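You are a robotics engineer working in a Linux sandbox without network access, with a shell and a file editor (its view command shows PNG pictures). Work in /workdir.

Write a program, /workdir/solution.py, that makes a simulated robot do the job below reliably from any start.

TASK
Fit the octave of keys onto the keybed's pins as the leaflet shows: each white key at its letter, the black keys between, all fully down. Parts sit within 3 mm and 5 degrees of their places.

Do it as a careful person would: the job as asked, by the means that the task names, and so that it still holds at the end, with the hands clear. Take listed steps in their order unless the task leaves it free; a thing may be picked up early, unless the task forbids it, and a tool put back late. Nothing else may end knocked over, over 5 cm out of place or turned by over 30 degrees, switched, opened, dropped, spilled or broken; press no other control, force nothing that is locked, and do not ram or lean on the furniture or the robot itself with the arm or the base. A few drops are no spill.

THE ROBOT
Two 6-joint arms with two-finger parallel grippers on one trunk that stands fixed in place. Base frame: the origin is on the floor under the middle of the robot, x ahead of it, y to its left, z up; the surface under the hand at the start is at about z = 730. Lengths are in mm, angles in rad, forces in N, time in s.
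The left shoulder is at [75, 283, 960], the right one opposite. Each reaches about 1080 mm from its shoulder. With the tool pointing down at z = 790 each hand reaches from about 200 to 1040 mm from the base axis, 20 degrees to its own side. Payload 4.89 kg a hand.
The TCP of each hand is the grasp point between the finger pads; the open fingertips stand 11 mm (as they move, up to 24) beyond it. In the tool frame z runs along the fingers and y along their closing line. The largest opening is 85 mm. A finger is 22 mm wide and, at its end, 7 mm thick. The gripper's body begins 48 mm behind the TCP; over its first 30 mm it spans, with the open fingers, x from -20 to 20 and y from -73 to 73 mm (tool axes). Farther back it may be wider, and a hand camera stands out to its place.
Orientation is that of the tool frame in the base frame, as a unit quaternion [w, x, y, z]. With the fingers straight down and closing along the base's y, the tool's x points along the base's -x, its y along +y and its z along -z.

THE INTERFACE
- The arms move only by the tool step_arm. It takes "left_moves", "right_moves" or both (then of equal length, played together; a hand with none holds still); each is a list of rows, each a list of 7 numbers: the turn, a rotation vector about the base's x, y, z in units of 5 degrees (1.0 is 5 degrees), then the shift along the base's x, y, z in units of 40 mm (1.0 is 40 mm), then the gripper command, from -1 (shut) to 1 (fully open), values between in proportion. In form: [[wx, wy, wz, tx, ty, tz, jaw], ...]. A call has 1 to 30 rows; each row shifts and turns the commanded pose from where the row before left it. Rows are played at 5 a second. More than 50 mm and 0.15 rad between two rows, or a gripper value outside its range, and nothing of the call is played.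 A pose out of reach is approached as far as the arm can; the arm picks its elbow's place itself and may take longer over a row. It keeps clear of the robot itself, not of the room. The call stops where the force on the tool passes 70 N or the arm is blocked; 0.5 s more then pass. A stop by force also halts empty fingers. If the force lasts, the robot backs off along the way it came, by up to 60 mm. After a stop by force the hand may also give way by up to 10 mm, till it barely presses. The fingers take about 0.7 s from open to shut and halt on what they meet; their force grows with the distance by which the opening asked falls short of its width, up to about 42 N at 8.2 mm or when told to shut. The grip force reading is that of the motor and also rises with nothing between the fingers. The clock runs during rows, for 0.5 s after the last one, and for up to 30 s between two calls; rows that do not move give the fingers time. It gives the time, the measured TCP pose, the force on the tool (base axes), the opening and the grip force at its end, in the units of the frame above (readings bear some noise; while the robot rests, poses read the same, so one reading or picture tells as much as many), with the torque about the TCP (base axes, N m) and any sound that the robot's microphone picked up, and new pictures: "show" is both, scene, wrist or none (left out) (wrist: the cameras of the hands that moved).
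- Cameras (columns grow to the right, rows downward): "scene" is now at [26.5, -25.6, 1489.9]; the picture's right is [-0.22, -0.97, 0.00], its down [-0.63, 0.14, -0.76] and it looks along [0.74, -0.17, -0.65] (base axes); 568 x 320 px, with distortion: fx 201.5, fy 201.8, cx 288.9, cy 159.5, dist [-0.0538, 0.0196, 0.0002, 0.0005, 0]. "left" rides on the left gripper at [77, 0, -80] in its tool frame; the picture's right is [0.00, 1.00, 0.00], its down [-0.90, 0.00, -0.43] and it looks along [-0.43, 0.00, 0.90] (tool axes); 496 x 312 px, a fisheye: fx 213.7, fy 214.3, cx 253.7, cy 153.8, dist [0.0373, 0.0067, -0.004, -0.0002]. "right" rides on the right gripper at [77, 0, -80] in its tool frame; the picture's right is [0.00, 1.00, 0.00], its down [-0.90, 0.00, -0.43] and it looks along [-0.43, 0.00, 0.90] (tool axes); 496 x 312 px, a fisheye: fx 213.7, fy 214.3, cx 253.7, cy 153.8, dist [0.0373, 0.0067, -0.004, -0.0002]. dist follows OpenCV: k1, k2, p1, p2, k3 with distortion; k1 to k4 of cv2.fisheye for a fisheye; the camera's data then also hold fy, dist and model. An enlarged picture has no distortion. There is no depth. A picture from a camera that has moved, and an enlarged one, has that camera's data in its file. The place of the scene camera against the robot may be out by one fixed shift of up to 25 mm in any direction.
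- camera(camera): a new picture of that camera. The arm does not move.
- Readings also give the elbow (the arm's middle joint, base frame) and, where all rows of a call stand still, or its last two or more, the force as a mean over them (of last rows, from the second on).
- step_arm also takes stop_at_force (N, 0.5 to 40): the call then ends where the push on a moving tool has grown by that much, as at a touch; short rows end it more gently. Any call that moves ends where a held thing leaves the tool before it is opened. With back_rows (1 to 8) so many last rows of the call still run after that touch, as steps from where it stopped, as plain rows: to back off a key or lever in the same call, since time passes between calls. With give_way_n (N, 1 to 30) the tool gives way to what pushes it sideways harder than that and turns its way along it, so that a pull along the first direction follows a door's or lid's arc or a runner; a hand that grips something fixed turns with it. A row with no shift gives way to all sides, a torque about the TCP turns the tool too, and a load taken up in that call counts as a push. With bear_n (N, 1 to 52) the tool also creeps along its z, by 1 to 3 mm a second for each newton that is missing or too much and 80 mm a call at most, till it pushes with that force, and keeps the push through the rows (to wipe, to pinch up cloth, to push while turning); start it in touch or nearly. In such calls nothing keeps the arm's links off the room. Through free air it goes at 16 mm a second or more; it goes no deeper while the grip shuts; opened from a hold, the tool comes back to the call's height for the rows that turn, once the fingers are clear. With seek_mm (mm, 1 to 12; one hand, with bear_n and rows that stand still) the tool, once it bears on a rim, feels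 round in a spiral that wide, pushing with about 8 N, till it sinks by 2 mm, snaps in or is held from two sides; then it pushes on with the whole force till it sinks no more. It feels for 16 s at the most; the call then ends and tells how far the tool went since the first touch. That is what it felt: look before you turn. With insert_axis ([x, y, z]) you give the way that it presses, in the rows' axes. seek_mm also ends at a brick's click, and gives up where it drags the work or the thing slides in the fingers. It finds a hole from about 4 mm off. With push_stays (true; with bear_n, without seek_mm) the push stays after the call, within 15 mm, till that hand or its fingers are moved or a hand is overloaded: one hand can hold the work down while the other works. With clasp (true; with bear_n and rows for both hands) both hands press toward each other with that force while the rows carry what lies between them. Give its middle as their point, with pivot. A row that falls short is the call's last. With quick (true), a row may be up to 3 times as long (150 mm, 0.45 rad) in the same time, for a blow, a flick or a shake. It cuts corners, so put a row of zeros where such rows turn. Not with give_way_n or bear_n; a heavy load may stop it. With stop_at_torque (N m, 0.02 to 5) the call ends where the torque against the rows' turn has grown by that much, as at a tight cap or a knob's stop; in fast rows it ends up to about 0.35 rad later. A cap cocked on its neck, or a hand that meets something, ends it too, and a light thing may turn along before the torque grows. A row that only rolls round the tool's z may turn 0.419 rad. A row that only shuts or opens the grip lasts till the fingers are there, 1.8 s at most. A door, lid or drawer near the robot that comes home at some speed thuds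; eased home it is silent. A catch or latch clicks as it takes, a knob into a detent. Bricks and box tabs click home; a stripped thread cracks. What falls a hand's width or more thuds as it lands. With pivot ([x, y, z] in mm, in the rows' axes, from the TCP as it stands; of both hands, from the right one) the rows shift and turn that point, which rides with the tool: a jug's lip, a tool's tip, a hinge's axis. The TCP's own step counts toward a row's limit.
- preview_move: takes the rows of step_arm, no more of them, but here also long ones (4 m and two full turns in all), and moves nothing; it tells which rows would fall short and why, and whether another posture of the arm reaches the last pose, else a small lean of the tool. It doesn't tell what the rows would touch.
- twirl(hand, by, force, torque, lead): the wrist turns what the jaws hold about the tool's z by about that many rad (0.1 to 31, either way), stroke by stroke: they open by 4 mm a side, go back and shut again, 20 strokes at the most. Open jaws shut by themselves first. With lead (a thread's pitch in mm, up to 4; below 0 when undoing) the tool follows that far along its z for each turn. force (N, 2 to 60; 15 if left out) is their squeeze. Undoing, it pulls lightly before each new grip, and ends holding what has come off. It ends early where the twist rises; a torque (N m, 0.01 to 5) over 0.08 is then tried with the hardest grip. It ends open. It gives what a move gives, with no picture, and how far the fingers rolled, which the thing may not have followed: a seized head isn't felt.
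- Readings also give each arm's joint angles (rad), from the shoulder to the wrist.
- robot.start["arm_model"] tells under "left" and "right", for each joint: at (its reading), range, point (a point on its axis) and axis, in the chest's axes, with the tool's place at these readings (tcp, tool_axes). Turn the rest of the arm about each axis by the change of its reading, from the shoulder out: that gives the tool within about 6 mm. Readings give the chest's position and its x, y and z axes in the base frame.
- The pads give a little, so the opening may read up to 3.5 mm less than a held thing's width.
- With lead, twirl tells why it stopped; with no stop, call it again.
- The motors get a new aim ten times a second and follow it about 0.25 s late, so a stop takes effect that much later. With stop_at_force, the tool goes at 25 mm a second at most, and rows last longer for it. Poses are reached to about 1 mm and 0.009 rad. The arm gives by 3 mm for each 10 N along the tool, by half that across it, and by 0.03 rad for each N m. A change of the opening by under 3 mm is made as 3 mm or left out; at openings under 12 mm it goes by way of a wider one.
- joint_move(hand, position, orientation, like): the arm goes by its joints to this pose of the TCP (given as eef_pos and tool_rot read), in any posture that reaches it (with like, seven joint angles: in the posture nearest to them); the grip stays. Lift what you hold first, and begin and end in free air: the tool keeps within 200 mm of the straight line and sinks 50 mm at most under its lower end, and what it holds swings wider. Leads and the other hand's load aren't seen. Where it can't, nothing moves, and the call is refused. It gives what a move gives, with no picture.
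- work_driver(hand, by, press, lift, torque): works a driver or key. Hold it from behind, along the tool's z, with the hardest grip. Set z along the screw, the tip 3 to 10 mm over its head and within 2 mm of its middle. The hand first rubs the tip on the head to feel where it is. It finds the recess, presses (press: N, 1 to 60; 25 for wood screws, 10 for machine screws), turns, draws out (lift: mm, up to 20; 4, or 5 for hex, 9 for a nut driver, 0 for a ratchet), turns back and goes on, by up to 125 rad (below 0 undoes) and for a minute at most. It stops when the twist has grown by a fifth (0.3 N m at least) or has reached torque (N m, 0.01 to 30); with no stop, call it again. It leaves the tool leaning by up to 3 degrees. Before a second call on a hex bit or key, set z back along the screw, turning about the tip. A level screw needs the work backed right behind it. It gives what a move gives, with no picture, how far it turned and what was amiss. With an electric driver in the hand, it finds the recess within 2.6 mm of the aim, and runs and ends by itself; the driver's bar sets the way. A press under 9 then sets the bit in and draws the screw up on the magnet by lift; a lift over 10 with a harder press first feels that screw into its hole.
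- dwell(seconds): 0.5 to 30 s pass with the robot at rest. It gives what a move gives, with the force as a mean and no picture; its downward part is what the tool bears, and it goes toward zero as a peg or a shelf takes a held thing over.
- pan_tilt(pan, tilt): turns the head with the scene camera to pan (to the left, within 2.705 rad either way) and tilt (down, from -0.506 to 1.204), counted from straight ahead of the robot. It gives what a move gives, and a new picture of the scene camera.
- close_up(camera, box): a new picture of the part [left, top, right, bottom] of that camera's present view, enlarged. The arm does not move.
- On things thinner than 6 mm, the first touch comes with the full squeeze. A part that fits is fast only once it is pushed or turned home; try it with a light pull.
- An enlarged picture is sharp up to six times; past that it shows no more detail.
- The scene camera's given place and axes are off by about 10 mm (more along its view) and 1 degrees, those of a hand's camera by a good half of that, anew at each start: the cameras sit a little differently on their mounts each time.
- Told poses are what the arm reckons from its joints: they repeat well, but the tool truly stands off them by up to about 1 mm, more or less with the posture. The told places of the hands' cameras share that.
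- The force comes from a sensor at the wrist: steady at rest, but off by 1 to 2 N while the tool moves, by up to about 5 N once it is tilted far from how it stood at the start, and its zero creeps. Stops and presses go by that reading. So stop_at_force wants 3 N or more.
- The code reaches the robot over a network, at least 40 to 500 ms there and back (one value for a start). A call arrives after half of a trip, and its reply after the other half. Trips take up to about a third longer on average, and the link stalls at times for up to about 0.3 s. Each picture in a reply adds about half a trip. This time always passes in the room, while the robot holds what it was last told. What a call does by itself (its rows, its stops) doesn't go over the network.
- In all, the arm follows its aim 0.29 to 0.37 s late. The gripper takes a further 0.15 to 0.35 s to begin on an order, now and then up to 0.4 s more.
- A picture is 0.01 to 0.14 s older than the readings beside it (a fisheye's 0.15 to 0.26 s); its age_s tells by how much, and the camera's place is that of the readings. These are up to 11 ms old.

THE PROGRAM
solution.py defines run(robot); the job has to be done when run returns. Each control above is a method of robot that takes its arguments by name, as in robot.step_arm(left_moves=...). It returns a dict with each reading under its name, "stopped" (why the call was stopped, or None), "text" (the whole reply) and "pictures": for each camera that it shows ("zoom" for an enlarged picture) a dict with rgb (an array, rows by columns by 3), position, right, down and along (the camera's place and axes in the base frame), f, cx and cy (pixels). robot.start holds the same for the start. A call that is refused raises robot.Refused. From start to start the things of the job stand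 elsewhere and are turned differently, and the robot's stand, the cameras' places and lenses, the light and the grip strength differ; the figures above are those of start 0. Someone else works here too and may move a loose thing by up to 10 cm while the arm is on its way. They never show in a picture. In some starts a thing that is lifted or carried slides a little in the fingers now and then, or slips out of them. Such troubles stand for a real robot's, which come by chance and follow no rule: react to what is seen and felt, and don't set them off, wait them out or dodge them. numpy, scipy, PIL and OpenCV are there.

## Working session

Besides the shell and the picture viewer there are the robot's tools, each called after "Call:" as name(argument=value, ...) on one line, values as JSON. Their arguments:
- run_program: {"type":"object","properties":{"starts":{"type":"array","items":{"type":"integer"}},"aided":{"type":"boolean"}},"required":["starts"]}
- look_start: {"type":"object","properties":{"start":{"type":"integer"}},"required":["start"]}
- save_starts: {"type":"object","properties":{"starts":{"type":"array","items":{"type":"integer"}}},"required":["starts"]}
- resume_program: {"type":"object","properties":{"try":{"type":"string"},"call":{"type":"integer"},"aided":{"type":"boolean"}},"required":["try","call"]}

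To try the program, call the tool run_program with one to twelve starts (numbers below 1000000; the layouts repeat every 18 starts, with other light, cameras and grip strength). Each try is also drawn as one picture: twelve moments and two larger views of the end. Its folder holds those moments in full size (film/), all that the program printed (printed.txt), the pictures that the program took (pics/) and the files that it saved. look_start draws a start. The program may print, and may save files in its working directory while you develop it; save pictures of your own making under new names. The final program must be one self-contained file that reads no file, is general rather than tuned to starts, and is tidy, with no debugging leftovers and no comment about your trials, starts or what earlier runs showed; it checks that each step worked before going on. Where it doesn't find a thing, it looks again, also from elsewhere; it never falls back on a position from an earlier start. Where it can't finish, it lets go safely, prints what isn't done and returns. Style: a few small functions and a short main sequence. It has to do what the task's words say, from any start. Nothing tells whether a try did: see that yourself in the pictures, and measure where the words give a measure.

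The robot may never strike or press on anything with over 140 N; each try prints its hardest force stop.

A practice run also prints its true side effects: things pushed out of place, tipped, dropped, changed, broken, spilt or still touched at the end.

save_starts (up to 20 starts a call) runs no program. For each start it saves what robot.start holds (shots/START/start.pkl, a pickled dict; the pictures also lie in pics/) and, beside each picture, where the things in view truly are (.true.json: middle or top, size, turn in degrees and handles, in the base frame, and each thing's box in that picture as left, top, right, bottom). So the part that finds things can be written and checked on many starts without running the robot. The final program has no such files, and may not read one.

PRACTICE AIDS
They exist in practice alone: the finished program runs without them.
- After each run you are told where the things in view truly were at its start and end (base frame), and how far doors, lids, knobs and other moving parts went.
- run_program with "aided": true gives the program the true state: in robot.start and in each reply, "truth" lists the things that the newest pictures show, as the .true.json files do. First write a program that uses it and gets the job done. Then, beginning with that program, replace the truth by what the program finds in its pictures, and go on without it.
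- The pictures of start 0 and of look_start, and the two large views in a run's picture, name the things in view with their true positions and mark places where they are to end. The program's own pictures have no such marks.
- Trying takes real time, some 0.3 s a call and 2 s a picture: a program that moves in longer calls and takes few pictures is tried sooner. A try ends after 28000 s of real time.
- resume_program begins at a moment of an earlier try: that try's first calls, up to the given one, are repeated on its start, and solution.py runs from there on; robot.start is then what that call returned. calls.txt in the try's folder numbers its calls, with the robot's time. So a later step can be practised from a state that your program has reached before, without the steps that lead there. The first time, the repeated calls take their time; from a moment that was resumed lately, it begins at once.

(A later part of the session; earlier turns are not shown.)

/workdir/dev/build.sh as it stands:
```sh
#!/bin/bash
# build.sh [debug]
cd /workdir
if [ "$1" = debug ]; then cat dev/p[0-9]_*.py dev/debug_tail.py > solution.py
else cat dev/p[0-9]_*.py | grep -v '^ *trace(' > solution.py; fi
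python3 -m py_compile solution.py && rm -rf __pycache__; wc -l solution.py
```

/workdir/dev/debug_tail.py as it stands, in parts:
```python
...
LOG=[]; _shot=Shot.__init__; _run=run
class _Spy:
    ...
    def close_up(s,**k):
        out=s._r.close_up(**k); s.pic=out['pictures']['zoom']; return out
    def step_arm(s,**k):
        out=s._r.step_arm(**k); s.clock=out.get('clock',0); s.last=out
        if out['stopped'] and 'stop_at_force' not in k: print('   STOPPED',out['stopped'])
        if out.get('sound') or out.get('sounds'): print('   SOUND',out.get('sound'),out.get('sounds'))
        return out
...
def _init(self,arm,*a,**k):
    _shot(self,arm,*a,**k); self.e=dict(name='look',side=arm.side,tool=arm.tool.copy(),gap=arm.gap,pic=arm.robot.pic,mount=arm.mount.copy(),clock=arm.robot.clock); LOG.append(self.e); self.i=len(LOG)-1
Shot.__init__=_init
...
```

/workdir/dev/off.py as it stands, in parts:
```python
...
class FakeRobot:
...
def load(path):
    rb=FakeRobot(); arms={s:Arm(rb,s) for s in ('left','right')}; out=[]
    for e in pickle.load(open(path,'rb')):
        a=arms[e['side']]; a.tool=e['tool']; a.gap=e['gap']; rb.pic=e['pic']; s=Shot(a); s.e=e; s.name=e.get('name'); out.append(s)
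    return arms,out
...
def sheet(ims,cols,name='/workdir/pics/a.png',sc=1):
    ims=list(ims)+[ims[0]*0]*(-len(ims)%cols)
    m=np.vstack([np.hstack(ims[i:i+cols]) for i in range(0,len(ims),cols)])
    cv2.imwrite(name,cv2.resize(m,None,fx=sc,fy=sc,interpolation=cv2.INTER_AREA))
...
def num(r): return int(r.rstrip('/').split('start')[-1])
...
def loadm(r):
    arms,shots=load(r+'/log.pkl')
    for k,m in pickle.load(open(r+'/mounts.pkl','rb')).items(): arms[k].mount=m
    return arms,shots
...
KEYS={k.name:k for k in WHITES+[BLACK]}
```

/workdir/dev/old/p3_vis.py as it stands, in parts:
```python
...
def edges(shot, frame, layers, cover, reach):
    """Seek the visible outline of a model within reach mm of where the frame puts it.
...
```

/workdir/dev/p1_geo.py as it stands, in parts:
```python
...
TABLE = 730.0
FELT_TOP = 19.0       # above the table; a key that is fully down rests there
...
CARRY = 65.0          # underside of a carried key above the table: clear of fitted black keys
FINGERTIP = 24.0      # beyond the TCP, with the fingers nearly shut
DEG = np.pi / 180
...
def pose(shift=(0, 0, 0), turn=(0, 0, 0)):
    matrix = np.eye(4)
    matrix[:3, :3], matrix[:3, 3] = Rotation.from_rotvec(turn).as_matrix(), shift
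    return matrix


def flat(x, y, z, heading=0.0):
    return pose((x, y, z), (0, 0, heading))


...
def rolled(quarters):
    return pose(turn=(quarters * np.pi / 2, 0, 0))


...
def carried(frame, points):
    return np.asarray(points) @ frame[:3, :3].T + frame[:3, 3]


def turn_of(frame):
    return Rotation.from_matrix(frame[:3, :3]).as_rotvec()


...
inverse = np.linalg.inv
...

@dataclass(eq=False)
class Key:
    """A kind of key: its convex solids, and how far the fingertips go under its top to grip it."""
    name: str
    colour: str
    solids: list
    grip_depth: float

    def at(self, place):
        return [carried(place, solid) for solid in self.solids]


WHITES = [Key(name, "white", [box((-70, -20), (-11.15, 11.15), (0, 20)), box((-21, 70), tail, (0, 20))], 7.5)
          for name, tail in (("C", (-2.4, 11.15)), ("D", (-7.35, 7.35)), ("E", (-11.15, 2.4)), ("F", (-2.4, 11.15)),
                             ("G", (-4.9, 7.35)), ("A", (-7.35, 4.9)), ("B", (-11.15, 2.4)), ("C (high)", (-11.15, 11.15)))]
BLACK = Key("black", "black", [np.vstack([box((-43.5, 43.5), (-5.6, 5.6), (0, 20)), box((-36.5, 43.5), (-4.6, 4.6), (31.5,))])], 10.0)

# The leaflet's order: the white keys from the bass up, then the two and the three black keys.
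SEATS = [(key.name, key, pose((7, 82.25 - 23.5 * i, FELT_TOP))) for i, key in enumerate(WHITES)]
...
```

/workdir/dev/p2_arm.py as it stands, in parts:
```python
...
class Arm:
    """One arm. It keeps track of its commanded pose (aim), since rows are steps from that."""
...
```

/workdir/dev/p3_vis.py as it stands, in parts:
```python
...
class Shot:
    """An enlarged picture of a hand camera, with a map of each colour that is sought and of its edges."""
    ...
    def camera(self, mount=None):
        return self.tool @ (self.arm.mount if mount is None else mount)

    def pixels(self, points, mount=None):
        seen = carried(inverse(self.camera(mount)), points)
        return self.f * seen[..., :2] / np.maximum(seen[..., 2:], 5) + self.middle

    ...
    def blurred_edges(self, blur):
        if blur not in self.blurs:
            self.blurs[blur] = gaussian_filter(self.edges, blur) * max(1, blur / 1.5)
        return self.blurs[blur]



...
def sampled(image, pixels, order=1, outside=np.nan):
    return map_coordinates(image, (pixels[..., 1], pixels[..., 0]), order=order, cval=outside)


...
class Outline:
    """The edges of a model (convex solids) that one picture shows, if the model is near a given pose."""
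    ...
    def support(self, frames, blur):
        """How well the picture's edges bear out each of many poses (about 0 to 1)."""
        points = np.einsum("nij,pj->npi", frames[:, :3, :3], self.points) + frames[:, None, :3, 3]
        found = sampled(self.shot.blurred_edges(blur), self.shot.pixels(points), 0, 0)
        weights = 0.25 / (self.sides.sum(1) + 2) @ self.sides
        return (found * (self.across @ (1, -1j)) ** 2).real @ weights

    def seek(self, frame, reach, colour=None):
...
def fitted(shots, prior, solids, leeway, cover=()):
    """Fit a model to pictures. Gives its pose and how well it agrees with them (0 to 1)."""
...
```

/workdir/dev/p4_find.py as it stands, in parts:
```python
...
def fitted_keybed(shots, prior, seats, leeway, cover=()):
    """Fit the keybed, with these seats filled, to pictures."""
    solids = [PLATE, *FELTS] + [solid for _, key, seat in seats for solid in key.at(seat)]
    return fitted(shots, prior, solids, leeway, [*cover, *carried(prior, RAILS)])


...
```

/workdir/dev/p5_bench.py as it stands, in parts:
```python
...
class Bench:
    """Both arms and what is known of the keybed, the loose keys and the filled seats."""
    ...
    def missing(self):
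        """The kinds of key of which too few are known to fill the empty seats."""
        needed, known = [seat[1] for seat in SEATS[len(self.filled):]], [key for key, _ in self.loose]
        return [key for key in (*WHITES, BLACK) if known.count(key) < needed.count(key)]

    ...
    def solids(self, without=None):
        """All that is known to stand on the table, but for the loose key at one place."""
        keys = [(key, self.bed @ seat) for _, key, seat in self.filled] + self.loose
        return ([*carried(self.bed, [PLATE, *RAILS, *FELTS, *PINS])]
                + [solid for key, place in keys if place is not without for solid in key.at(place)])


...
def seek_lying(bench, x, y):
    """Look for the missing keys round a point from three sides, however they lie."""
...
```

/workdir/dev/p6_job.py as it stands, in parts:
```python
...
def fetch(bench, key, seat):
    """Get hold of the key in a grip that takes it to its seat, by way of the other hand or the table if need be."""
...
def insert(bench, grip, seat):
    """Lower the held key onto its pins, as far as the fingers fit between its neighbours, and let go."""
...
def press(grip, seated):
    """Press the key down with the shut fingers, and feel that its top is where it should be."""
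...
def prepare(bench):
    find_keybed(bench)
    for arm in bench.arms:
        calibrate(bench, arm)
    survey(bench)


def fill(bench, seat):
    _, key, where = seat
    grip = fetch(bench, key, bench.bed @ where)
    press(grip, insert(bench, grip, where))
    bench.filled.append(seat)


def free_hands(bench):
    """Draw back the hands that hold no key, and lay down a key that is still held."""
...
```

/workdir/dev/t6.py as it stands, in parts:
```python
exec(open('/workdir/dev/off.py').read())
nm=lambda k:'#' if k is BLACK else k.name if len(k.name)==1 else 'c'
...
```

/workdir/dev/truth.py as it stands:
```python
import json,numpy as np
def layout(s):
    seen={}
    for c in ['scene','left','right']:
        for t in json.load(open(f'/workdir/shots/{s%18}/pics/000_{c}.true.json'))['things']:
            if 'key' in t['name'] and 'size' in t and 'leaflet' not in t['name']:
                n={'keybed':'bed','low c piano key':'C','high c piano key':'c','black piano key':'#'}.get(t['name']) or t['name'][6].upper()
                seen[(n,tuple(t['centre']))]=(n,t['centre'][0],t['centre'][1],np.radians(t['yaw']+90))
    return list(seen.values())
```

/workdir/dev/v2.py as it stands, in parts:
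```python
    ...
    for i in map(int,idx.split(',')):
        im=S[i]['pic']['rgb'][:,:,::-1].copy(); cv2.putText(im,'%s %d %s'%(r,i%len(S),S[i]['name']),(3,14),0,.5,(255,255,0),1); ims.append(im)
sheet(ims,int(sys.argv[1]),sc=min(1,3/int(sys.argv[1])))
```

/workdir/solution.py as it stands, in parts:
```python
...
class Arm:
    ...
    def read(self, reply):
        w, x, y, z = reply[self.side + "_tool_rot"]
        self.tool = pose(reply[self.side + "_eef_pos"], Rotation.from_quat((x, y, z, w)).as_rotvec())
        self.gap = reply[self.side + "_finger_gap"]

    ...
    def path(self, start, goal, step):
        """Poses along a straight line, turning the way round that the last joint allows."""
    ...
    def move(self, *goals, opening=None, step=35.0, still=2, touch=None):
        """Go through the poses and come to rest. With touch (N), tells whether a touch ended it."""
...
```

View /workdir/pics/a.png

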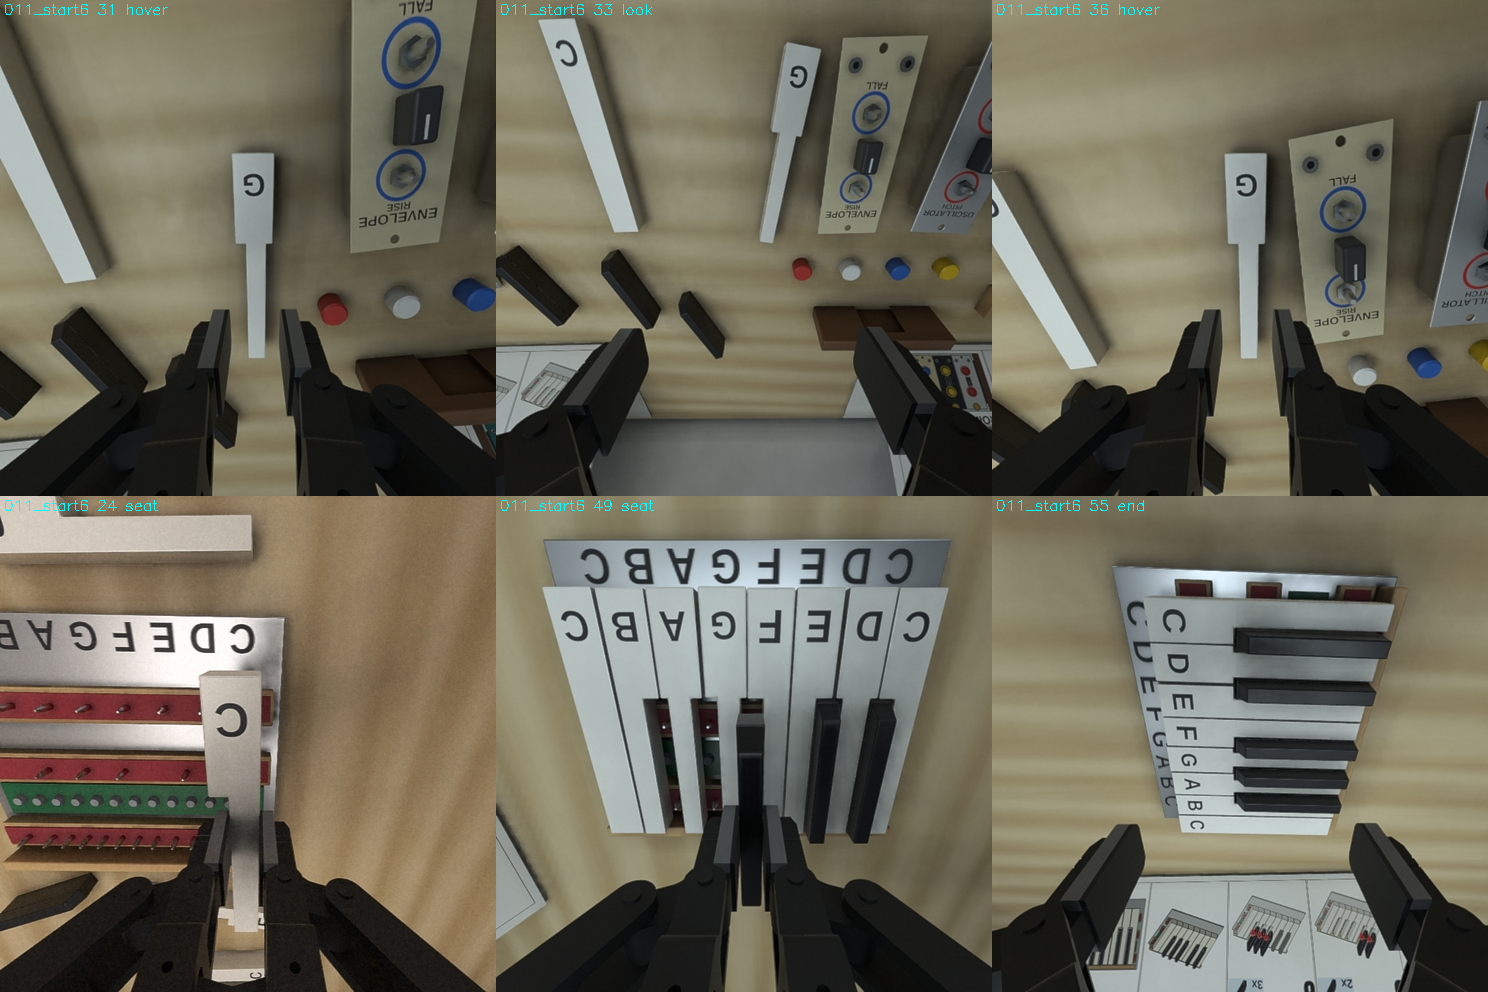

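```bash
cd /workdir; export OMP_NUM_THREADS=1; python3 - <<'E'
p='dev/p1_geo.py'; s=open(p).read()
a=s.index("# The leaflet's order")
s=s[:a]+'''
@dataclass(eq=False)
class Seat:
    """A key's place, as a pose in the keybed's frame."""
    name: str
    key: Key
    place: np.ndarray


# The leaflet's order: the white keys from the bass up, then the two and the three black keys.
SEATS = [Seat(key.name, key, pose((7, 82.25 - 23.5 * i, FELT_TOP))) for i, key in enumerate(WHITES)]
SEATS += [Seat(note + " sharp", BLACK, pose((33.5, y, FELT_TOP))) for note, y in zip("CDFGA", (72.95, 44.55, 2.55, -23.5, -49.55))]
'''
open(p,'w').write(s)
p='dev/p4_find.py'; s=open(p).read()
s=s.replace("[solid for _, key, seat in seats for solid in key.at(seat)]","[solid for seat in seats for solid in seat.key.at(seat.place)]")
open(p,'w').write(s)
p='dev/p5_bench.py'; s=open(p).read()
s=s.replace("[seat[1] for seat in SEATS[len(self.filled):]]","[seat.key for seat in SEATS if seat not in self.filled]")
s=s.replace("[(key, self.bed @ seat) for _, key, seat in self.filled]","[(seat.key, self.bed @ seat.place) for seat in self.filled]")
open(p,'w').write(s)
p='dev/p6_job.py'; s=open(p).read()
s=s.replace('''    _, key, where = seat
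    grip = fetch(bench, key, bench.bed @ where)
    press(grip, insert(bench, grip, where))''','''    grip = fetch(bench, seat.key, bench.bed @ seat.place)
    press(grip, insert(bench, grip, seat.place))''').replace("seat[0]","seat.name")
open(p,'w').write(s)
E
cat > dev/drop_tail.py <<'E'

def drop(bench,grip,goal,frac,rng):
    arm=grip.arm; aims=[arm.aim]+list(arm.path(arm.aim,goal,35.0)); n=max(1,int(round(frac*(len(aims)-1))))
    aims=aims[:n+2]; aims+=[aims[-1]]*3
    rows=[[*turn_of(b@inverse(a))/(5*DEG),*(b-a)[:3,3]/40,-1 if i<n-1 else (grip.width+8)/42.5-1] for i,(a,b) in enumerate(zip(aims,aims[1:]))]
    for first in range(0,len(rows),30):
        arm.read(arm.robot.step_arm(**{arm.side+'_moves':np.array(rows[first:first+30]).tolist()}))
    arm.aim=arm.tool; arm.opening=grip.width+8; arm.move(still=4); arm.grip=None
E
cat > dev/collect2_tail.py <<'E'

def _run(robot):
    bench=Bench(robot); prepare(bench); rng=np.random.default_rng(int(bench.bed[0,3]*1000))
    for seat in SEATS:
        try:
            if rng.random()<(.5 if seat.key is not BLACK else .2):
                fill(bench,seat); continue
            grip=fetch(bench,seat.key,bench.bed@seat.place)
            drop(bench,grip,grip.at(bench.bed@seat.place,CARRY-FELT_TOP),rng.uniform(0,.9),rng)
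        except Setback as why: print(seat.name,why)
        x,y,_=carried(bench.working.tool,(0,0,FINGERTIP))
        try:
            free_hands(bench); seek_lying(bench,x,y); LOG[-1]['key']=seat.key.name; LOG[-1]['truth']=[e.get('truth') for e in LOG[-3:]]
        except Setback as why: print(why)
E
sed -i "s/out=s._r.close_up(\*\*k); s.pic=/out=s._r.close_up(**k); s.truth=out.get('truth'); s.pic=/; s/clock=arm.robot.clock)/clock=arm.robot.clock,truth=arm.robot.truth)/" dev/debug_tail.py
dev/build.sh debug; cat dev/drop_tail.py dev/collect2_tail.py >> solution.py
```

```text
942 solution.py
```

Call:
run_program(starts=[7,8,9,10], aided=true)

```text
start 7: the program ran to its end; ended at 537 s after 253 calls; force stops 0; side effects: none; picture: runs/012_start7/film.png
truly, at the start (base frame, mm): keybed middle [796.0, 84.0, 746.0], turned -90.0 degrees; low c piano key middle [767.0, -145.0, 740.0], turned -81.0 degrees; white d piano key middle [737.0, 324.0, 740.0], turned -94.0 degrees; white e piano key middle [775.0, 226.0, 740.0], turned -88.0 degrees; white f piano key middle [764.0, -292.0, 740.0], turned -76.0 degrees; white g piano key middle [756.0, 406.0, 740.0], turned -87.0 degrees; white a piano key middle [764.0, -200.0, 740.0], turned -89.0 degrees; white b piano key middle [813.0, -86.0, 740.0], turned -96.0 degrees; high c piano key middle [792.0, 275.0, 740.0], turned -87.0 degrees; black piano key middle [1005.0, 309.0, 746.0], turned -82.0 degrees; black piano key middle [923.0, 275.0, 746.0], turned -89.0 degrees; black piano key middle [912.0, 232.0, 746.0], turned -91.0 degrees; black piano key middle [928.0, -35.0, 746.0], turned 165.0 degrees; black piano key middle [908.0, -178.0, 746.0], turned -62.0 degrees; green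 jack plug middle [654.0, -390.0, 737.0], turned -90.0 degrees; green patchbay lead middle [532.0, -410.0, 733.0]
truly, at the end (base frame, mm): keybed middle [796.0, 84.0, 746.0], turned -90.0 degrees; low c piano key middle [796.0, -58.0, 741.0], turned 19.0 degrees; white d piano key middle [772.0, 228.0, 760.0], turned -91.0 degrees; white e piano key middle [775.0, 226.0, 740.0], turned -88.0 degrees; white f piano key middle [803.0, 95.0, 759.0], turned -90.0 degrees; white g piano key middle [803.0, 72.0, 759.0], turned -89.0 degrees; white a piano key middle [803.0, 49.0, 759.0], turned -90.0 degrees; white b piano key middle [803.0, 26.0, 759.0], turned -89.0 degrees; high c piano key middle [804.0, 2.0, 759.0], turned -90.0 degrees; black piano key middle [908.0, 161.0, 764.0], turned -68.0 degrees; black piano key middle [892.0, 197.0, 752.0], turned -97.0 degrees; black piano key middle [905.0, 225.0, 736.0], turned 102.0 degrees; black piano key middle [744.0, 68.0, 785.0], turned -90.0 degrees; black piano key middle [833.0, 74.0, 775.0], turned 92.0 degrees; green patchbay lead middle [532.0, -410.0, 733.0]; keybed leaflet middle [1061.0, -24.0, 863.0], turned -78.0 degrees
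E the key is not where it was

start 8: the program ran to its end; ended at 492 s after 264 calls; force stops 0; side effects: none; picture: runs/012_start8/film.png
truly, at the start (base frame, mm): keybed middle [780.0, 66.0, 746.0], turned -85.0 degrees; low c piano key middle [763.0, -138.0, 740.0], turned -92.0 degrees; white d piano key middle [793.0, 337.0, 740.0], turned -95.0 degrees; white e piano key middle [812.0, 225.0, 740.0], turned -85.0 degrees; white f piano key middle [834.0, -285.0, 740.0], turned -91.0 degrees; white g piano key middle [747.0, 398.0, 740.0], turned -97.0 degrees; white a piano key middle [810.0, -189.0, 740.0], turned -98.0 degrees; white b piano key middle [738.0, -85.0, 740.0], turned -94.0 degrees; high c piano key middle [770.0, 285.0, 740.0], turned -92.0 degrees; black piano key middle [950.0, 337.0, 746.0], turned -88.0 degrees; black piano key middle [931.0, 284.0, 746.0], turned -87.0 degrees; black piano key middle [936.0, 215.0, 746.0], turned 43.0 degrees; black piano key middle [932.0, -104.0, 746.0], turned -77.0 degrees; black piano key middle [951.0, -185.0, 746.0], turned -99.0 degrees; envelope module middle [758.0, 475.0, 753.0], turned -89.0 degrees; red knob middle [873.0, 445.0, 738.0], turned 90.0 degrees
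truly, at the end (base frame, mm): keybed middle [780.0, 66.0, 746.0], turned -85.0 degrees; low c piano key middle [779.0, 148.0, 759.0], turned -85.0 degrees; white d piano key middle [734.0, 349.0, 740.0], turned -92.0 degrees; white e piano key middle [799.0, 221.0, 740.0], turned -80.0 degrees; white f piano key middle [792.0, 3.0, 759.0], turned -90.0 degrees; white g piano key middle [784.0, 88.0, 772.0], turned -86.0 degrees; white a piano key middle [805.0, -65.0, 740.0], turned -96.0 degrees; white b piano key middle [562.0, 109.0, 740.0], turned -83.0 degrees; high c piano key middle [777.0, 243.0, 740.0], turned -89.0 degrees; black piano key middle [530.0, 67.0, 746.0], turned -89.0 degrees; black piano key middle [916.0, 260.0, 736.0], turned 121.0 degrees; black piano key middle [830.0, 130.0, 766.0], turned 6.0 degrees; black piano key middle [843.0, -22.0, 763.0], turned 52.0 degrees; black piano key middle [889.0, -94.0, 746.0], turned -103.0 degrees; green patchbay lead middle [532.0, -410.0, 733.0]; red patchbay lead middle [524.0, -490.0, 733.0]
D the fingers met something
B the arm fell short
the arm fell short
A sharp the key would not go onto its pins

start 9: the program ran to its end; ended at 529 s after 254 calls; force stops 0; side effects: none; picture: runs/012_start9/film.png
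truly, at the start (base frame, mm): keybed middle [819.0, 70.0, 746.0], turned -94.0 degrees; low c piano key middle [777.0, -157.0, 740.0], turned -90.0 degrees; white d piano key middle [765.0, 323.0, 740.0], turned -89.0 degrees; white e piano key middle [764.0, 219.0, 740.0], turned -89.0 degrees; white f piano key middle [810.0, -287.0, 740.0], turned -109.0 degrees; white g piano key middle [660.0, 390.0, 740.0], turned -72.0 degrees; white a piano key middle [792.0, -196.0, 740.0], turned -91.0 degrees; white b piano key middle [637.0, 4.0, 740.0], turned -121.0 degrees; high c piano key middle [743.0, 269.0, 740.0], turned -90.0 degrees; black piano key middle [902.0, 371.0, 746.0], turned -71.0 degrees; black piano key middle [931.0, 319.0, 746.0], turned -85.0 degrees; black piano key middle [907.0, 237.0, 746.0], turned -66.0 degrees; black piano key middle [898.0, -74.0, 746.0], turned -77.0 degrees; black piano key middle [910.0, -120.0, 746.0], turned -79.0 degrees; green jack plug middle [654.0, -390.0, 737.0], turned -90.0 degrees; green jack plug middle [654.0, -430.0, 737.0], turned -90.0 degrees
truly, at the end (base frame, mm): keybed middle [819.0, 70.0, 746.0], turned -94.0 degrees; low c piano key middle [831.0, 152.0, 759.0], turned -94.0 degrees; white d piano key middle [830.0, 128.0, 759.0], turned -93.0 degrees; white e piano key middle [808.0, 144.0, 779.0], turned -85.0 degrees; white f piano key middle [809.0, -266.0, 740.0], turned 94.0 degrees; white g piano key middle [760.0, 210.0, 740.0], turned 3.0 degrees; white a piano key middle [824.0, 34.0, 759.0], turned -93.0 degrees; white b piano key middle [714.0, -7.0, 746.0], turned -131.0 degrees; high c piano key middle [822.0, -12.0, 767.0], turned -95.0 degrees; black piano key middle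 [872.0, 193.0, 736.0], turned 119.0 degrees; black piano key middle [934.0, 286.0, 746.0], turned -104.0 degrees; black piano key middle [889.0, 228.0, 736.0], turned 93.0 degrees; black piano key middle [855.0, 112.0, 765.0], turned -94.0 degrees; black piano key middle [887.0, 16.0, 772.0], turned -94.0 degrees; green patchbay lead middle [532.0, -410.0, 733.0]; red patchbay lead middle [524.0, -490.0, 733.0]
C (high) the key is not fully down

start 10: the program ran to its end; ended at 484 s after 247 calls; force stops 0; side effects: none; picture: runs/012_start10/film.png
truly, at the start (base frame, mm): keybed middle [763.0, 67.0, 746.0], turned 23.0 degrees; low c piano key middle [763.0, -126.0, 740.0], turned -91.0 degrees; white d piano key middle [791.0, 326.0, 740.0], turned -84.0 degrees; white e piano key middle [779.0, 227.0, 740.0], turned -86.0 degrees; white f piano key middle [743.0, -274.0, 740.0], turned -64.0 degrees; white g piano key middle [833.0, 390.0, 740.0], turned -85.0 degrees; white a piano key middle [758.0, -183.0, 740.0], turned -92.0 degrees; white b piano key middle [763.0, -86.0, 740.0], turned -90.0 degrees; high c piano key middle [769.0, 278.0, 740.0], turned -88.0 degrees; black piano key middle [938.0, 338.0, 746.0], turned -103.0 degrees; black piano key middle [924.0, 265.0, 746.0], turned -98.0 degrees; black piano key middle [912.0, 219.0, 746.0], turned -80.0 degrees; black piano key middle [913.0, -85.0, 746.0], turned -83.0 degrees; black piano key middle [896.0, -188.0, 746.0], turned -79.0 degrees; envelope module middle [758.0, 475.0, 753.0], turned -89.0 degrees; oscillator module middle [758.0, 560.0, 753.0], turned -93.0 degrees
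truly, at the end (base frame, mm): keybed middle [763.0, 67.0, 746.0], turned 23.0 degrees; low c piano key middle [655.0, 6.0, 753.0], turned -164.0 degrees; white d piano key middle [706.0, 50.0, 759.0], turned 23.0 degrees; white e piano key middle [728.0, 59.0, 759.0], turned 23.0 degrees; white f piano key middle [749.0, 69.0, 759.0], turned 23.0 degrees; white g piano key middle [771.0, 78.0, 759.0], turned 23.0 degrees; white a piano key middle [792.0, 87.0, 759.0], turned 23.0 degrees; white b piano key middle [814.0, 97.0, 759.0], turned 23.0 degrees; high c piano key middle [835.0, 105.0, 759.0], turned 23.0 degrees; black piano key middle [942.0, 359.0, 736.0], turned 78.0 degrees; black piano key middle [817.0, 164.0, 785.0], turned -25.0 degrees; black piano key middle [858.0, 195.0, 755.0], turned -36.0 degrees; black piano key middle [759.0, 40.0, 785.0], turned 1.0 degrees; black piano key middle [857.0, -202.0, 736.0], turned 78.0 degrees; envelope module middle [758.0, 475.0, 753.0], turned -89.0 degrees; oscillator module middle [758.0, 560.0, 753.0], turned -93.0 degrees
   STOPPED stopped in row 2 (right hand): the held thing left the tool; the commanded pose is now the measured one
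A sharp stopped in row 2 (right hand): the held thing left the tool; the commanded pose is now the measured one
```

```bash
cd /workdir; export OMP_NUM_THREADS=1; python3 - <<'E'
exec(open('/workdir/dev/off.py').read())
ims=[]
for r in sorted(glob.glob('runs/012_start*')):
    S=pickle.load(open(r+'/log.pkl','rb'))
    for i,e in enumerate(S):
        if e['name']=='lying':
            im=S[i-1]['pic']['rgb'][:400,48:448,::-1].copy(); cv2.putText(im,'%s %d %s'%(num(r),i,e.get('key')),(3,20),0,.7,(255,0,0),2); ims.append(im); last=e
print(len(ims)); print([t for t in last['truth'][1] if 'piano' in t['name']][:3])
sheet(ims,7,sc=.68)
E
grep -B6 -A3 "key=B" runs/012_start8/trace.txt | cut -c1-150 | tail -14
```

```text
34
[{'name': 'low c piano key', 'centre': [831.0, 152.0, 759.0], 'size': [22.0, 140.0, 20.0], 'yaw': -94.0, 'tilt': 0, 'foot_top_z': [749.0, 769.0]}, {'name': 'white d piano key', 'centre': [830.0, 128.0, 759.0], 'size': [22.0, 140.0, 20.0], 'yaw': -93.0, 'tilt': 0, 'foot_top_z': [749.0, 769.0]}, {'name': 'white e piano key', 'centre': [808.0, 144.0, 779.0], 'size': [22.0, 140.0, 20.0], 'yaw': -85.0, 'tilt': 0, 'foot_top_z': [769.0, 789.0]}]
 220 grasp gap=12.40 width=12.25 off=[-0.1 0.3 -0.7 0.4 -0.0 -0.0]
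 238 lying#36 x=787.95 y=57.06 missing=['D', 'E', 'F', 'G']
 238 plan key=A arm=right face=0 x=0 opening=22.25 suits=True
 246 hover#37 key=A seen=[-0.2 -0.6 -0.1 0.0 -0.0 0.0] agrees=0.97
 252 grasp gap=12.40 width=12.25 off=[-0.0 0.4 -0.4 0.2 -0.4 0.3]
 269 lying#40 x=798.74 y=-63.40 missing=['D', 'E', 'F', 'G', 'A']
 269 plan key=B arm=left face=0 x=0 opening=23.55 suits=True
 278 hover#41 key=B seen=[-1.2 1.1 0.4 -0.0 -0.0 -0.9] agrees=0.98
 283 grasp gap=13.60 width=13.55 off=[0.6 -0.1 -0.3 0.1 -0.1 -0.1]
 286 seat#42 key=B seen=[-0.4 -0.4 0.2 0.0 0.0 -0.0] agrees=0.97 bed=[-0.8 -0.6 1.2 0.0 -0.0 0.4] sure=0.50 filled=1
 290 plan key=C (high) arm=left face=0 x=0 opening=32.30 suits=True
 294 hover#43 key=C (high) seen=[0.4 -0.4 0.4 0.0 -0.0 -0.2] agrees=0.98
 300 grasp gap=22.40 width=22.30 off=[-0.3 0.2 -0.2 -0.1 0.1 -0.1]
```

View /workdir/pics/a.png

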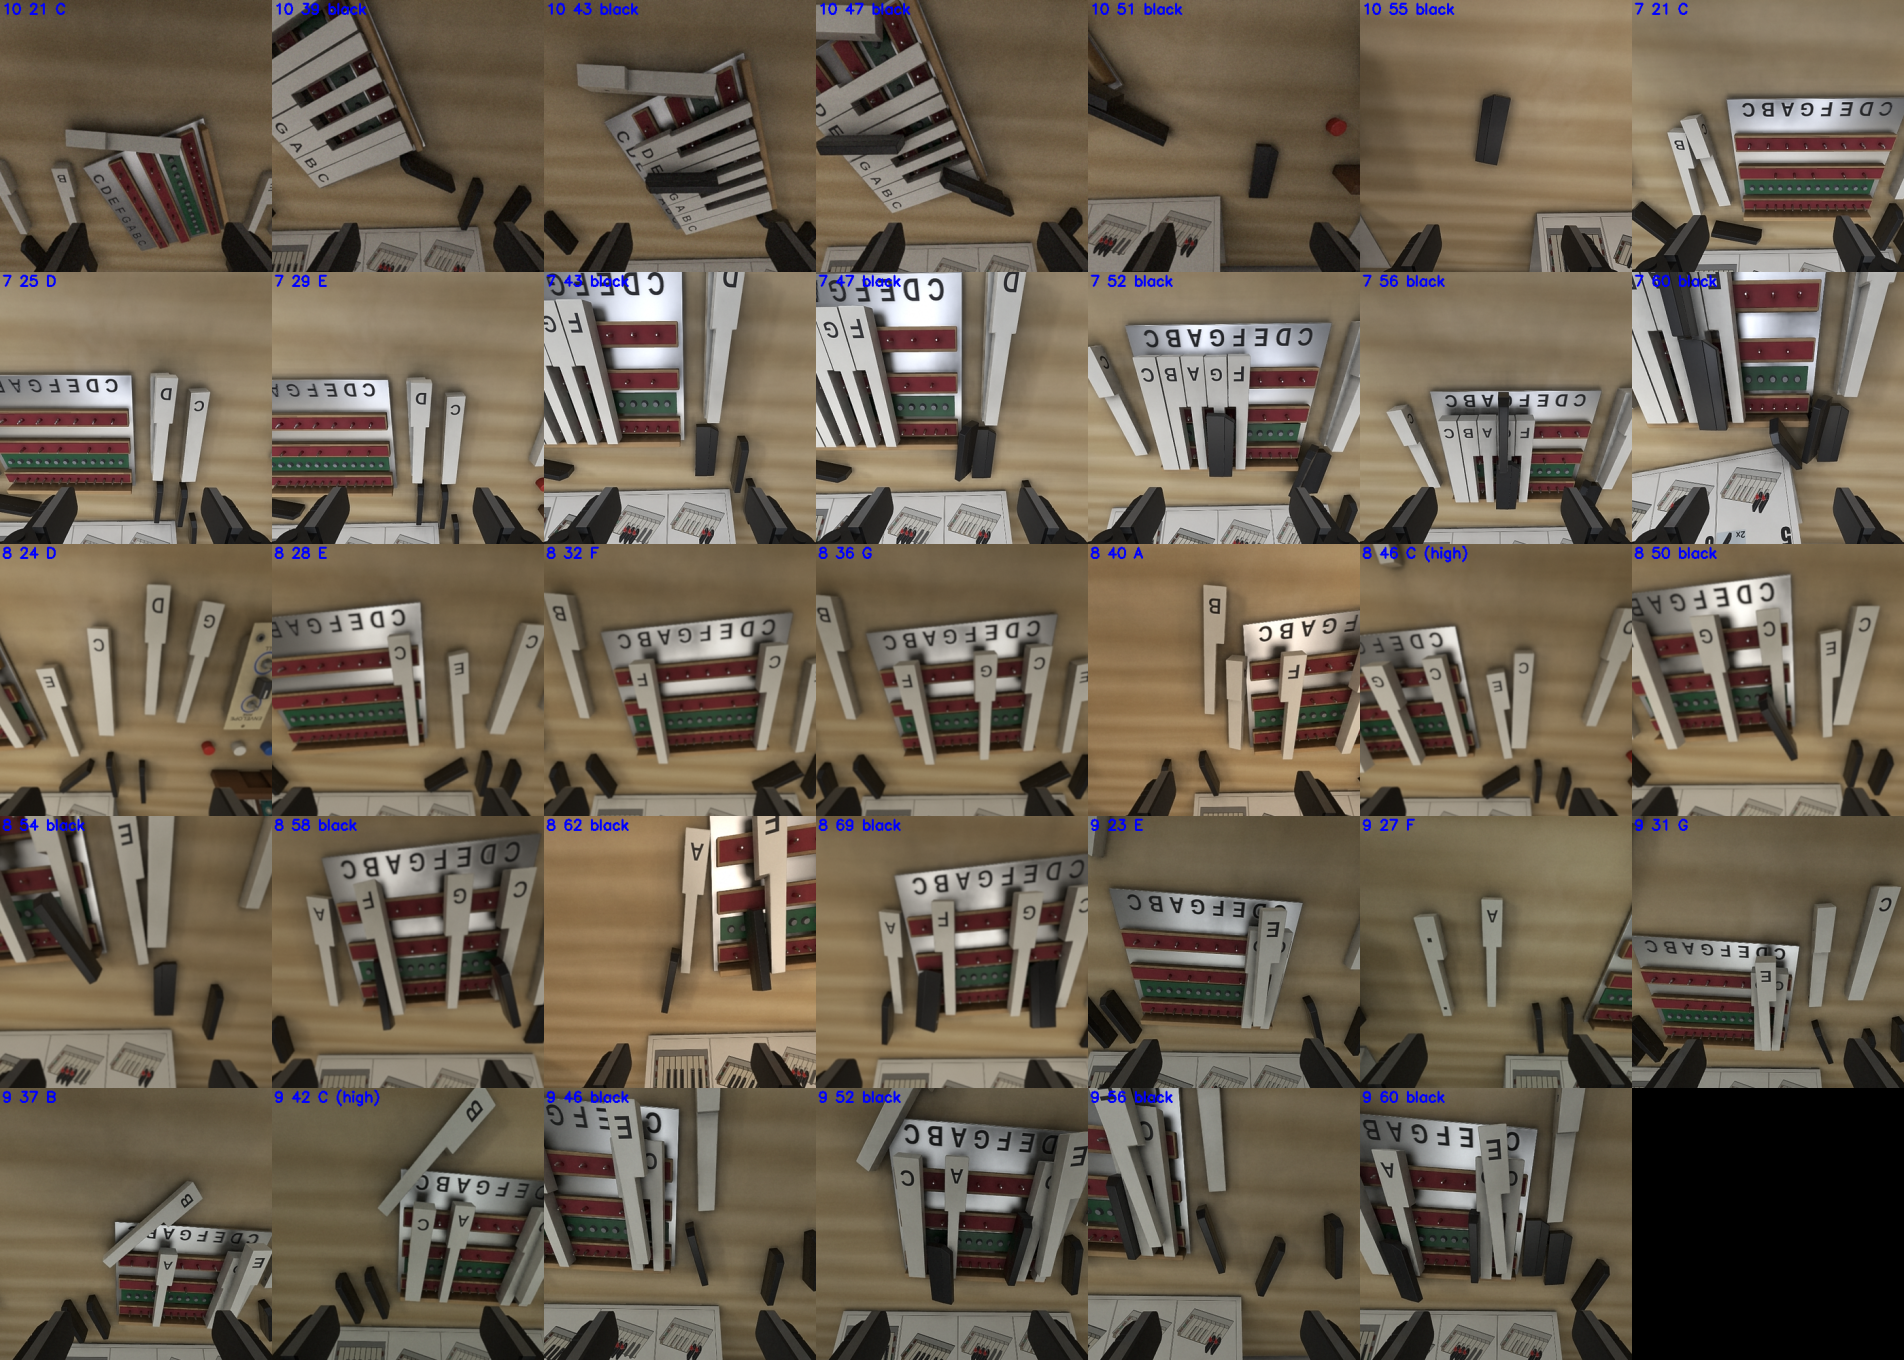

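```bash
cd /workdir; export OMP_NUM_THREADS=1; python3 - <<'E'
p='dev/p3_vis.py'; s=open(p).read()
s=s.replace('''        points = np.einsum("nij,pj->npi", frames[:, :3, :3], self.points) + frames[:, None, :3, 3]
        found = sampled(self.shot.blurred_edges(blur), self.shot.pixels(points), 0, 0)
        weights = 0.25 / (self.sides.sum(1) + 2) @ self.sides
        return (found * (self.across @ (1, -1j)) ** 2).real @ weights
''','''        edges = self.shot.blurred_edges(blur)
        seen = np.tensordot(np.float32(inverse(self.shot.camera()) @ frames)[:, :3], np.float32(np.c_[self.points, np.ones(len(self.points))]), (2, 1))
        columns, rows = (np.clip(self.shot.f * seen[:, k] / seen[:, 2] + self.shot.middle[k] + 0.5, 0, len(edges) - 1).astype(int) for k in (0, 1))
        weights = 0.25 / (self.sides.sum(1) + 2) @ self.sides
        return (edges[rows, columns] @ np.complex64(weights * (self.across @ (1, -1j)) ** 2)).real
''').replace("self.blurs[blur] = gaussian_filter(self.edges, blur) * max(1, blur / 1.5)","self.blurs[blur] = np.pad(gaussian_filter(self.edges, blur)[1:-1, 1:-1] * max(1, blur / 1.5), 1)")
open(p,'w').write(s)
E
cat > dev/lying.py <<'E'
def terrain(solids, x, y):
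    """A function that gives the height of the solids, or of the table, at points near (x, y)."""
    heights = np.full((500, 500), TABLE, np.float32)
    for solid in sorted(solids, key=lambda solid: solid[:, 2].max()):
        cv2.fillConvexPoly(heights, cv2.convexHull(np.int32(solid[:, :2] - (x, y) + 250.5)), solid[:, 2].max())
    return lambda points: sampled(heights, points[..., :2] - (x, y) + 250, 0, TABLE)


def lying_key_in(shots, key, x, y, known, N=4000, BLUR=3, TOP=25, dbg=None):
    middle = np.vstack(key.solids).max(0) * (0, 0, 0.5)
    solids = key.at(pose(-middle))
    spine = np.linspace(-0.9, 0.9, 13)[:, None] * (np.vstack(solids)[:, 0].max(), 0, 0)
    ground, draw, leads = terrain(known, x, y), np.random.default_rng(0), []
    for heading, roll in product(range(0, 360, 20), range(0, 360, 45)):
        turns = np.c_[draw.uniform(-22, 22, N) + roll, draw.normal(0, 7, N), draw.uniform(-10, 10, N) + heading]
        frames = np.tile(np.eye(4), (N, 1, 1))
        frames[:, :3, :3] = Rotation.from_euler("xyz", turns, degrees=True).as_matrix()
        frames[:, :2, 3] = draw.normal((x, y), 55, (N, 2))
        points = spine @ frames[:, :3, :3].transpose(0, 2, 1) + frames[:, None, :3, 3]
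        frames[:, 2, 3] = (ground(points) - points[..., 2]).max(1) + draw.uniform(5, 20, N)
        typical = flat(x, y, TABLE + 25, heading * DEG) @ rolled(roll / 90)
        support = np.mean([Outline(shot, typical, solids).support(frames, BLUR) for shot in shots], 0)
        leads += [(support[i], frames[i]) for i in np.argsort(-support)[:3]]
    leads.sort(key=lambda lead: -lead[0])
    if dbg is not None: dbg['leads']=leads
    def settled(frames, leeway):
        fits = [fitted(shots, frame, solids, leeway) for frame in frames]
        free = [(frame, agrees) for frame, agrees in fits if (carried(frame, spine)[:, 2] - ground(carried(frame, spine))).min() > 0]
        return sorted(free, key=lambda fit: -fit[1])
    fits = settled([frame for _, frame in leads[:TOP]], (8, 3, 4, 15, 4, 3))
    if dbg is not None: dbg['fits']=fits
    fits = settled([frame @ flat(0, 0, 0, flip) @ rolled(face) for frame, _ in fits[:3] for flip in (0, np.pi) for face in range(4)], (5, 4, 4, 8, 3, 3))
    if dbg is not None: dbg['final']=fits
    return fits
E
cat > dev/t20.py <<'E'
exec(open('/workdir/dev/off.py').read()); exec(open('/workdir/dev/lying.py').read())
NAMES={'C':'low c','C (high)':'high c','black':'black'}
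def cases():
    out=[]
    for r in sorted(glob.glob('/workdir/runs/012_start*'),key=num):
        S=pickle.load(open(r+'/log.pkl','rb'))
        for i,e in enumerate(S):
            if e['name']=='lying' and 'key' in e: out.append((r,i,S[i-2:i+1]))
    return out
def shots_of(es):
    rb=FakeRobot(); out=[]
    for e in es:
        a=Arm(rb,e['side']); a.tool=e['tool']; a.gap=e['gap']; a.mount=e['mount']; rb.pic=e['pic']; s=Shot(a); s.e=e; out.append(s)
    return out
def truths(e):
    n=NAMES.get(e['key'],'white '+e['key'].lower())+' piano key'
    return list({tuple(t['centre']):t for ts in e['truth'] for t in ts if t['name']==n}.values())
def nopins(known): return [s for s in known if not (abs(np.ptp(s[:,2])-13)<.3 and abs(s[:,2].min()-749)<1)]
if __name__=='__main__':
  res={}
  for r,i,es in cases()[int(sys.argv[1])::2]:
    e=es[-1]; shots=shots_of(es); k=KEYS[e['key']]; T=truths(e); d={}; t=time.time()
    lying_key_in(shots,k,e['x'],e['y'],nopins(e['known']),dbg=d)
    dist=lambda f:min(np.linalg.norm(f[:3,3]-t['centre']) for t in T)
    rank=next((j for j,(_,f) in enumerate(d['leads']) if dist(f)<14),None)
    f,q=d['final'][0] if d['final'] else (np.eye(4),0); tt=min(T,key=lambda t:np.linalg.norm(f[:3,3]-t['centre']))
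    other=[qq for ff,qq in d['final'] if np.linalg.norm(turn_of(inverse(f)@ff))>.6]
    print(num(r),i,e['key'][:5].ljust(5),'rank',rank,'best d%.1f q%.2f next %.2f'%(dist(f),q,max(other+[0])),'tilt %.0f true %s'%(np.degrees(np.arccos(f[2,2])),tt['tilt']),'off %.0f'%np.hypot(tt['centre'][0]-e['x'],tt['centre'][1]-e['y']),'%.0fs'%(time.time()-t),flush=True)
    res[(num(r),i)]=(f,q)
  pickle.dump(res,open('/tmp/res%s.pkl'%sys.argv[1],'wb'))
E
python3 dev/t20.py 0 > /tmp/a.txt & python3 dev/t20.py 1 > /tmp/b.txt; wait; sort -k1n -k2n /tmp/a.txt /tmp/b.txt
```

```text
7 21 C     rank 90 best d161.7 q0.56 next 0.55 tilt 19 true 90 off 91 9s
7 25 D     rank 3 best d0.4 q0.86 next 0.86 tilt 180 true 0 off 26 9s
7 29 E     rank 26 best d19.1 q0.72 next 0.66 tilt 86 true 0 off 5 8s
7 43 black rank 9 best d0.7 q0.86 next 0.71 tilt 90 true 90 off 46 7s
7 47 black rank 27 best d60.5 q0.76 next 0.73 tilt 79 true 34 off 27 6s
7 52 black rank 25 best d77.4 q0.60 next 0.60 tilt 128 true 90 off 13 6s
7 56 black rank 62 best d67.0 q0.61 next 0.55 tilt 95 true 90 off 71 6s
7 60 black rank 26 best d78.0 q0.61 next 0.60 tilt 69 true 34 off 53 6s
8 24 D     rank 0 best d0.1 q0.89 next 0.89 tilt 179 true 0 off 60 8s
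8 28 E     rank 0 best d0.6 q0.75 next 0.55 tilt 1 true 0 off 63 8s
8 32 F     rank 67 best d71.6 q0.49 next 0.48 tilt 101 true 4 off 43 8s
8 36 G     rank 23 best d1.0 q0.79 next 0.74 tilt 1 true 0 off 31 8s
8 40 A     rank 0 best d1.3 q0.76 next 0.69 tilt 71 true 71 off 9 8s
8 46 C (hi rank 0 best d0.9 q0.85 next 0.84 tilt 1 true 0 off 25 8s
8 50 black rank 0 best d0.3 q0.88 next 0.68 tilt 1 true 0 off 10 7s
8 54 black rank 0 best d0.7 q0.87 next 0.69 tilt 91 true 90 off 42 7s
8 58 black rank 10 best d51.4 q0.61 next 0.59 tilt 88 true 29 off 39 7s
8 62 black rank 0 best d1.2 q0.84 next 0.73 tilt 0 true 0 off 24 7s
8 69 black rank 23 best d0.3 q0.75 next 0.64 tilt 108 true 108 off 50 7s
9 23 E     rank 33 best d115.8 q0.65 next 0.64 tilt 119 true 0 off 46 8s
9 27 F     rank 0 best d1.4 q0.90 next 0.64 tilt 180 true 180 off 84 8s
9 31 G     rank 31 best d167.4 q0.58 next 0.58 tilt 174 true 90 off 64 8s
9 37 B     rank 0 best d0.4 q0.92 next 0.65 tilt 8 true 8 off 32 9s
9 42 C (hi rank 0 best d0.7 q0.88 next 0.88 tilt 173 true 7 off 2 8s
9 46 black rank 2 best d1.0 q0.84 next 0.74 tilt 0 true 0 off 19 7s
9 52 black rank 0 best d0.7 q0.86 next 0.76 tilt 68 true 67 off 33 7s
9 56 black rank 0 best d1.2 q0.91 next 0.70 tilt 0 true 0 off 26 6s
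9 60 black rank 0 best d0.6 q0.73 next 0.62 tilt 91 true 90 off 84 6s
10 21 C     rank 4 best d0.4 q0.96 next 0.88 tilt 111 true 111 off 39 8s
10 39 black rank 0 best d0.6 q0.86 next 0.71 tilt 14 true 15 off 23 6s
10 43 black rank 2 best d0.7 q0.85 next 0.68 tilt 1 true 0 off 11 6s
10 47 black rank 7 best d0.7 q0.87 next 0.74 tilt 1 true 0 off 114 6s
10 51 black rank 0 best d0.9 q0.88 next 0.77 tilt 90 true 90 off 54 6s
10 55 black rank 0 best d0.6 q0.88 next 0.70 tilt 90 true 90 off 42 6s
```

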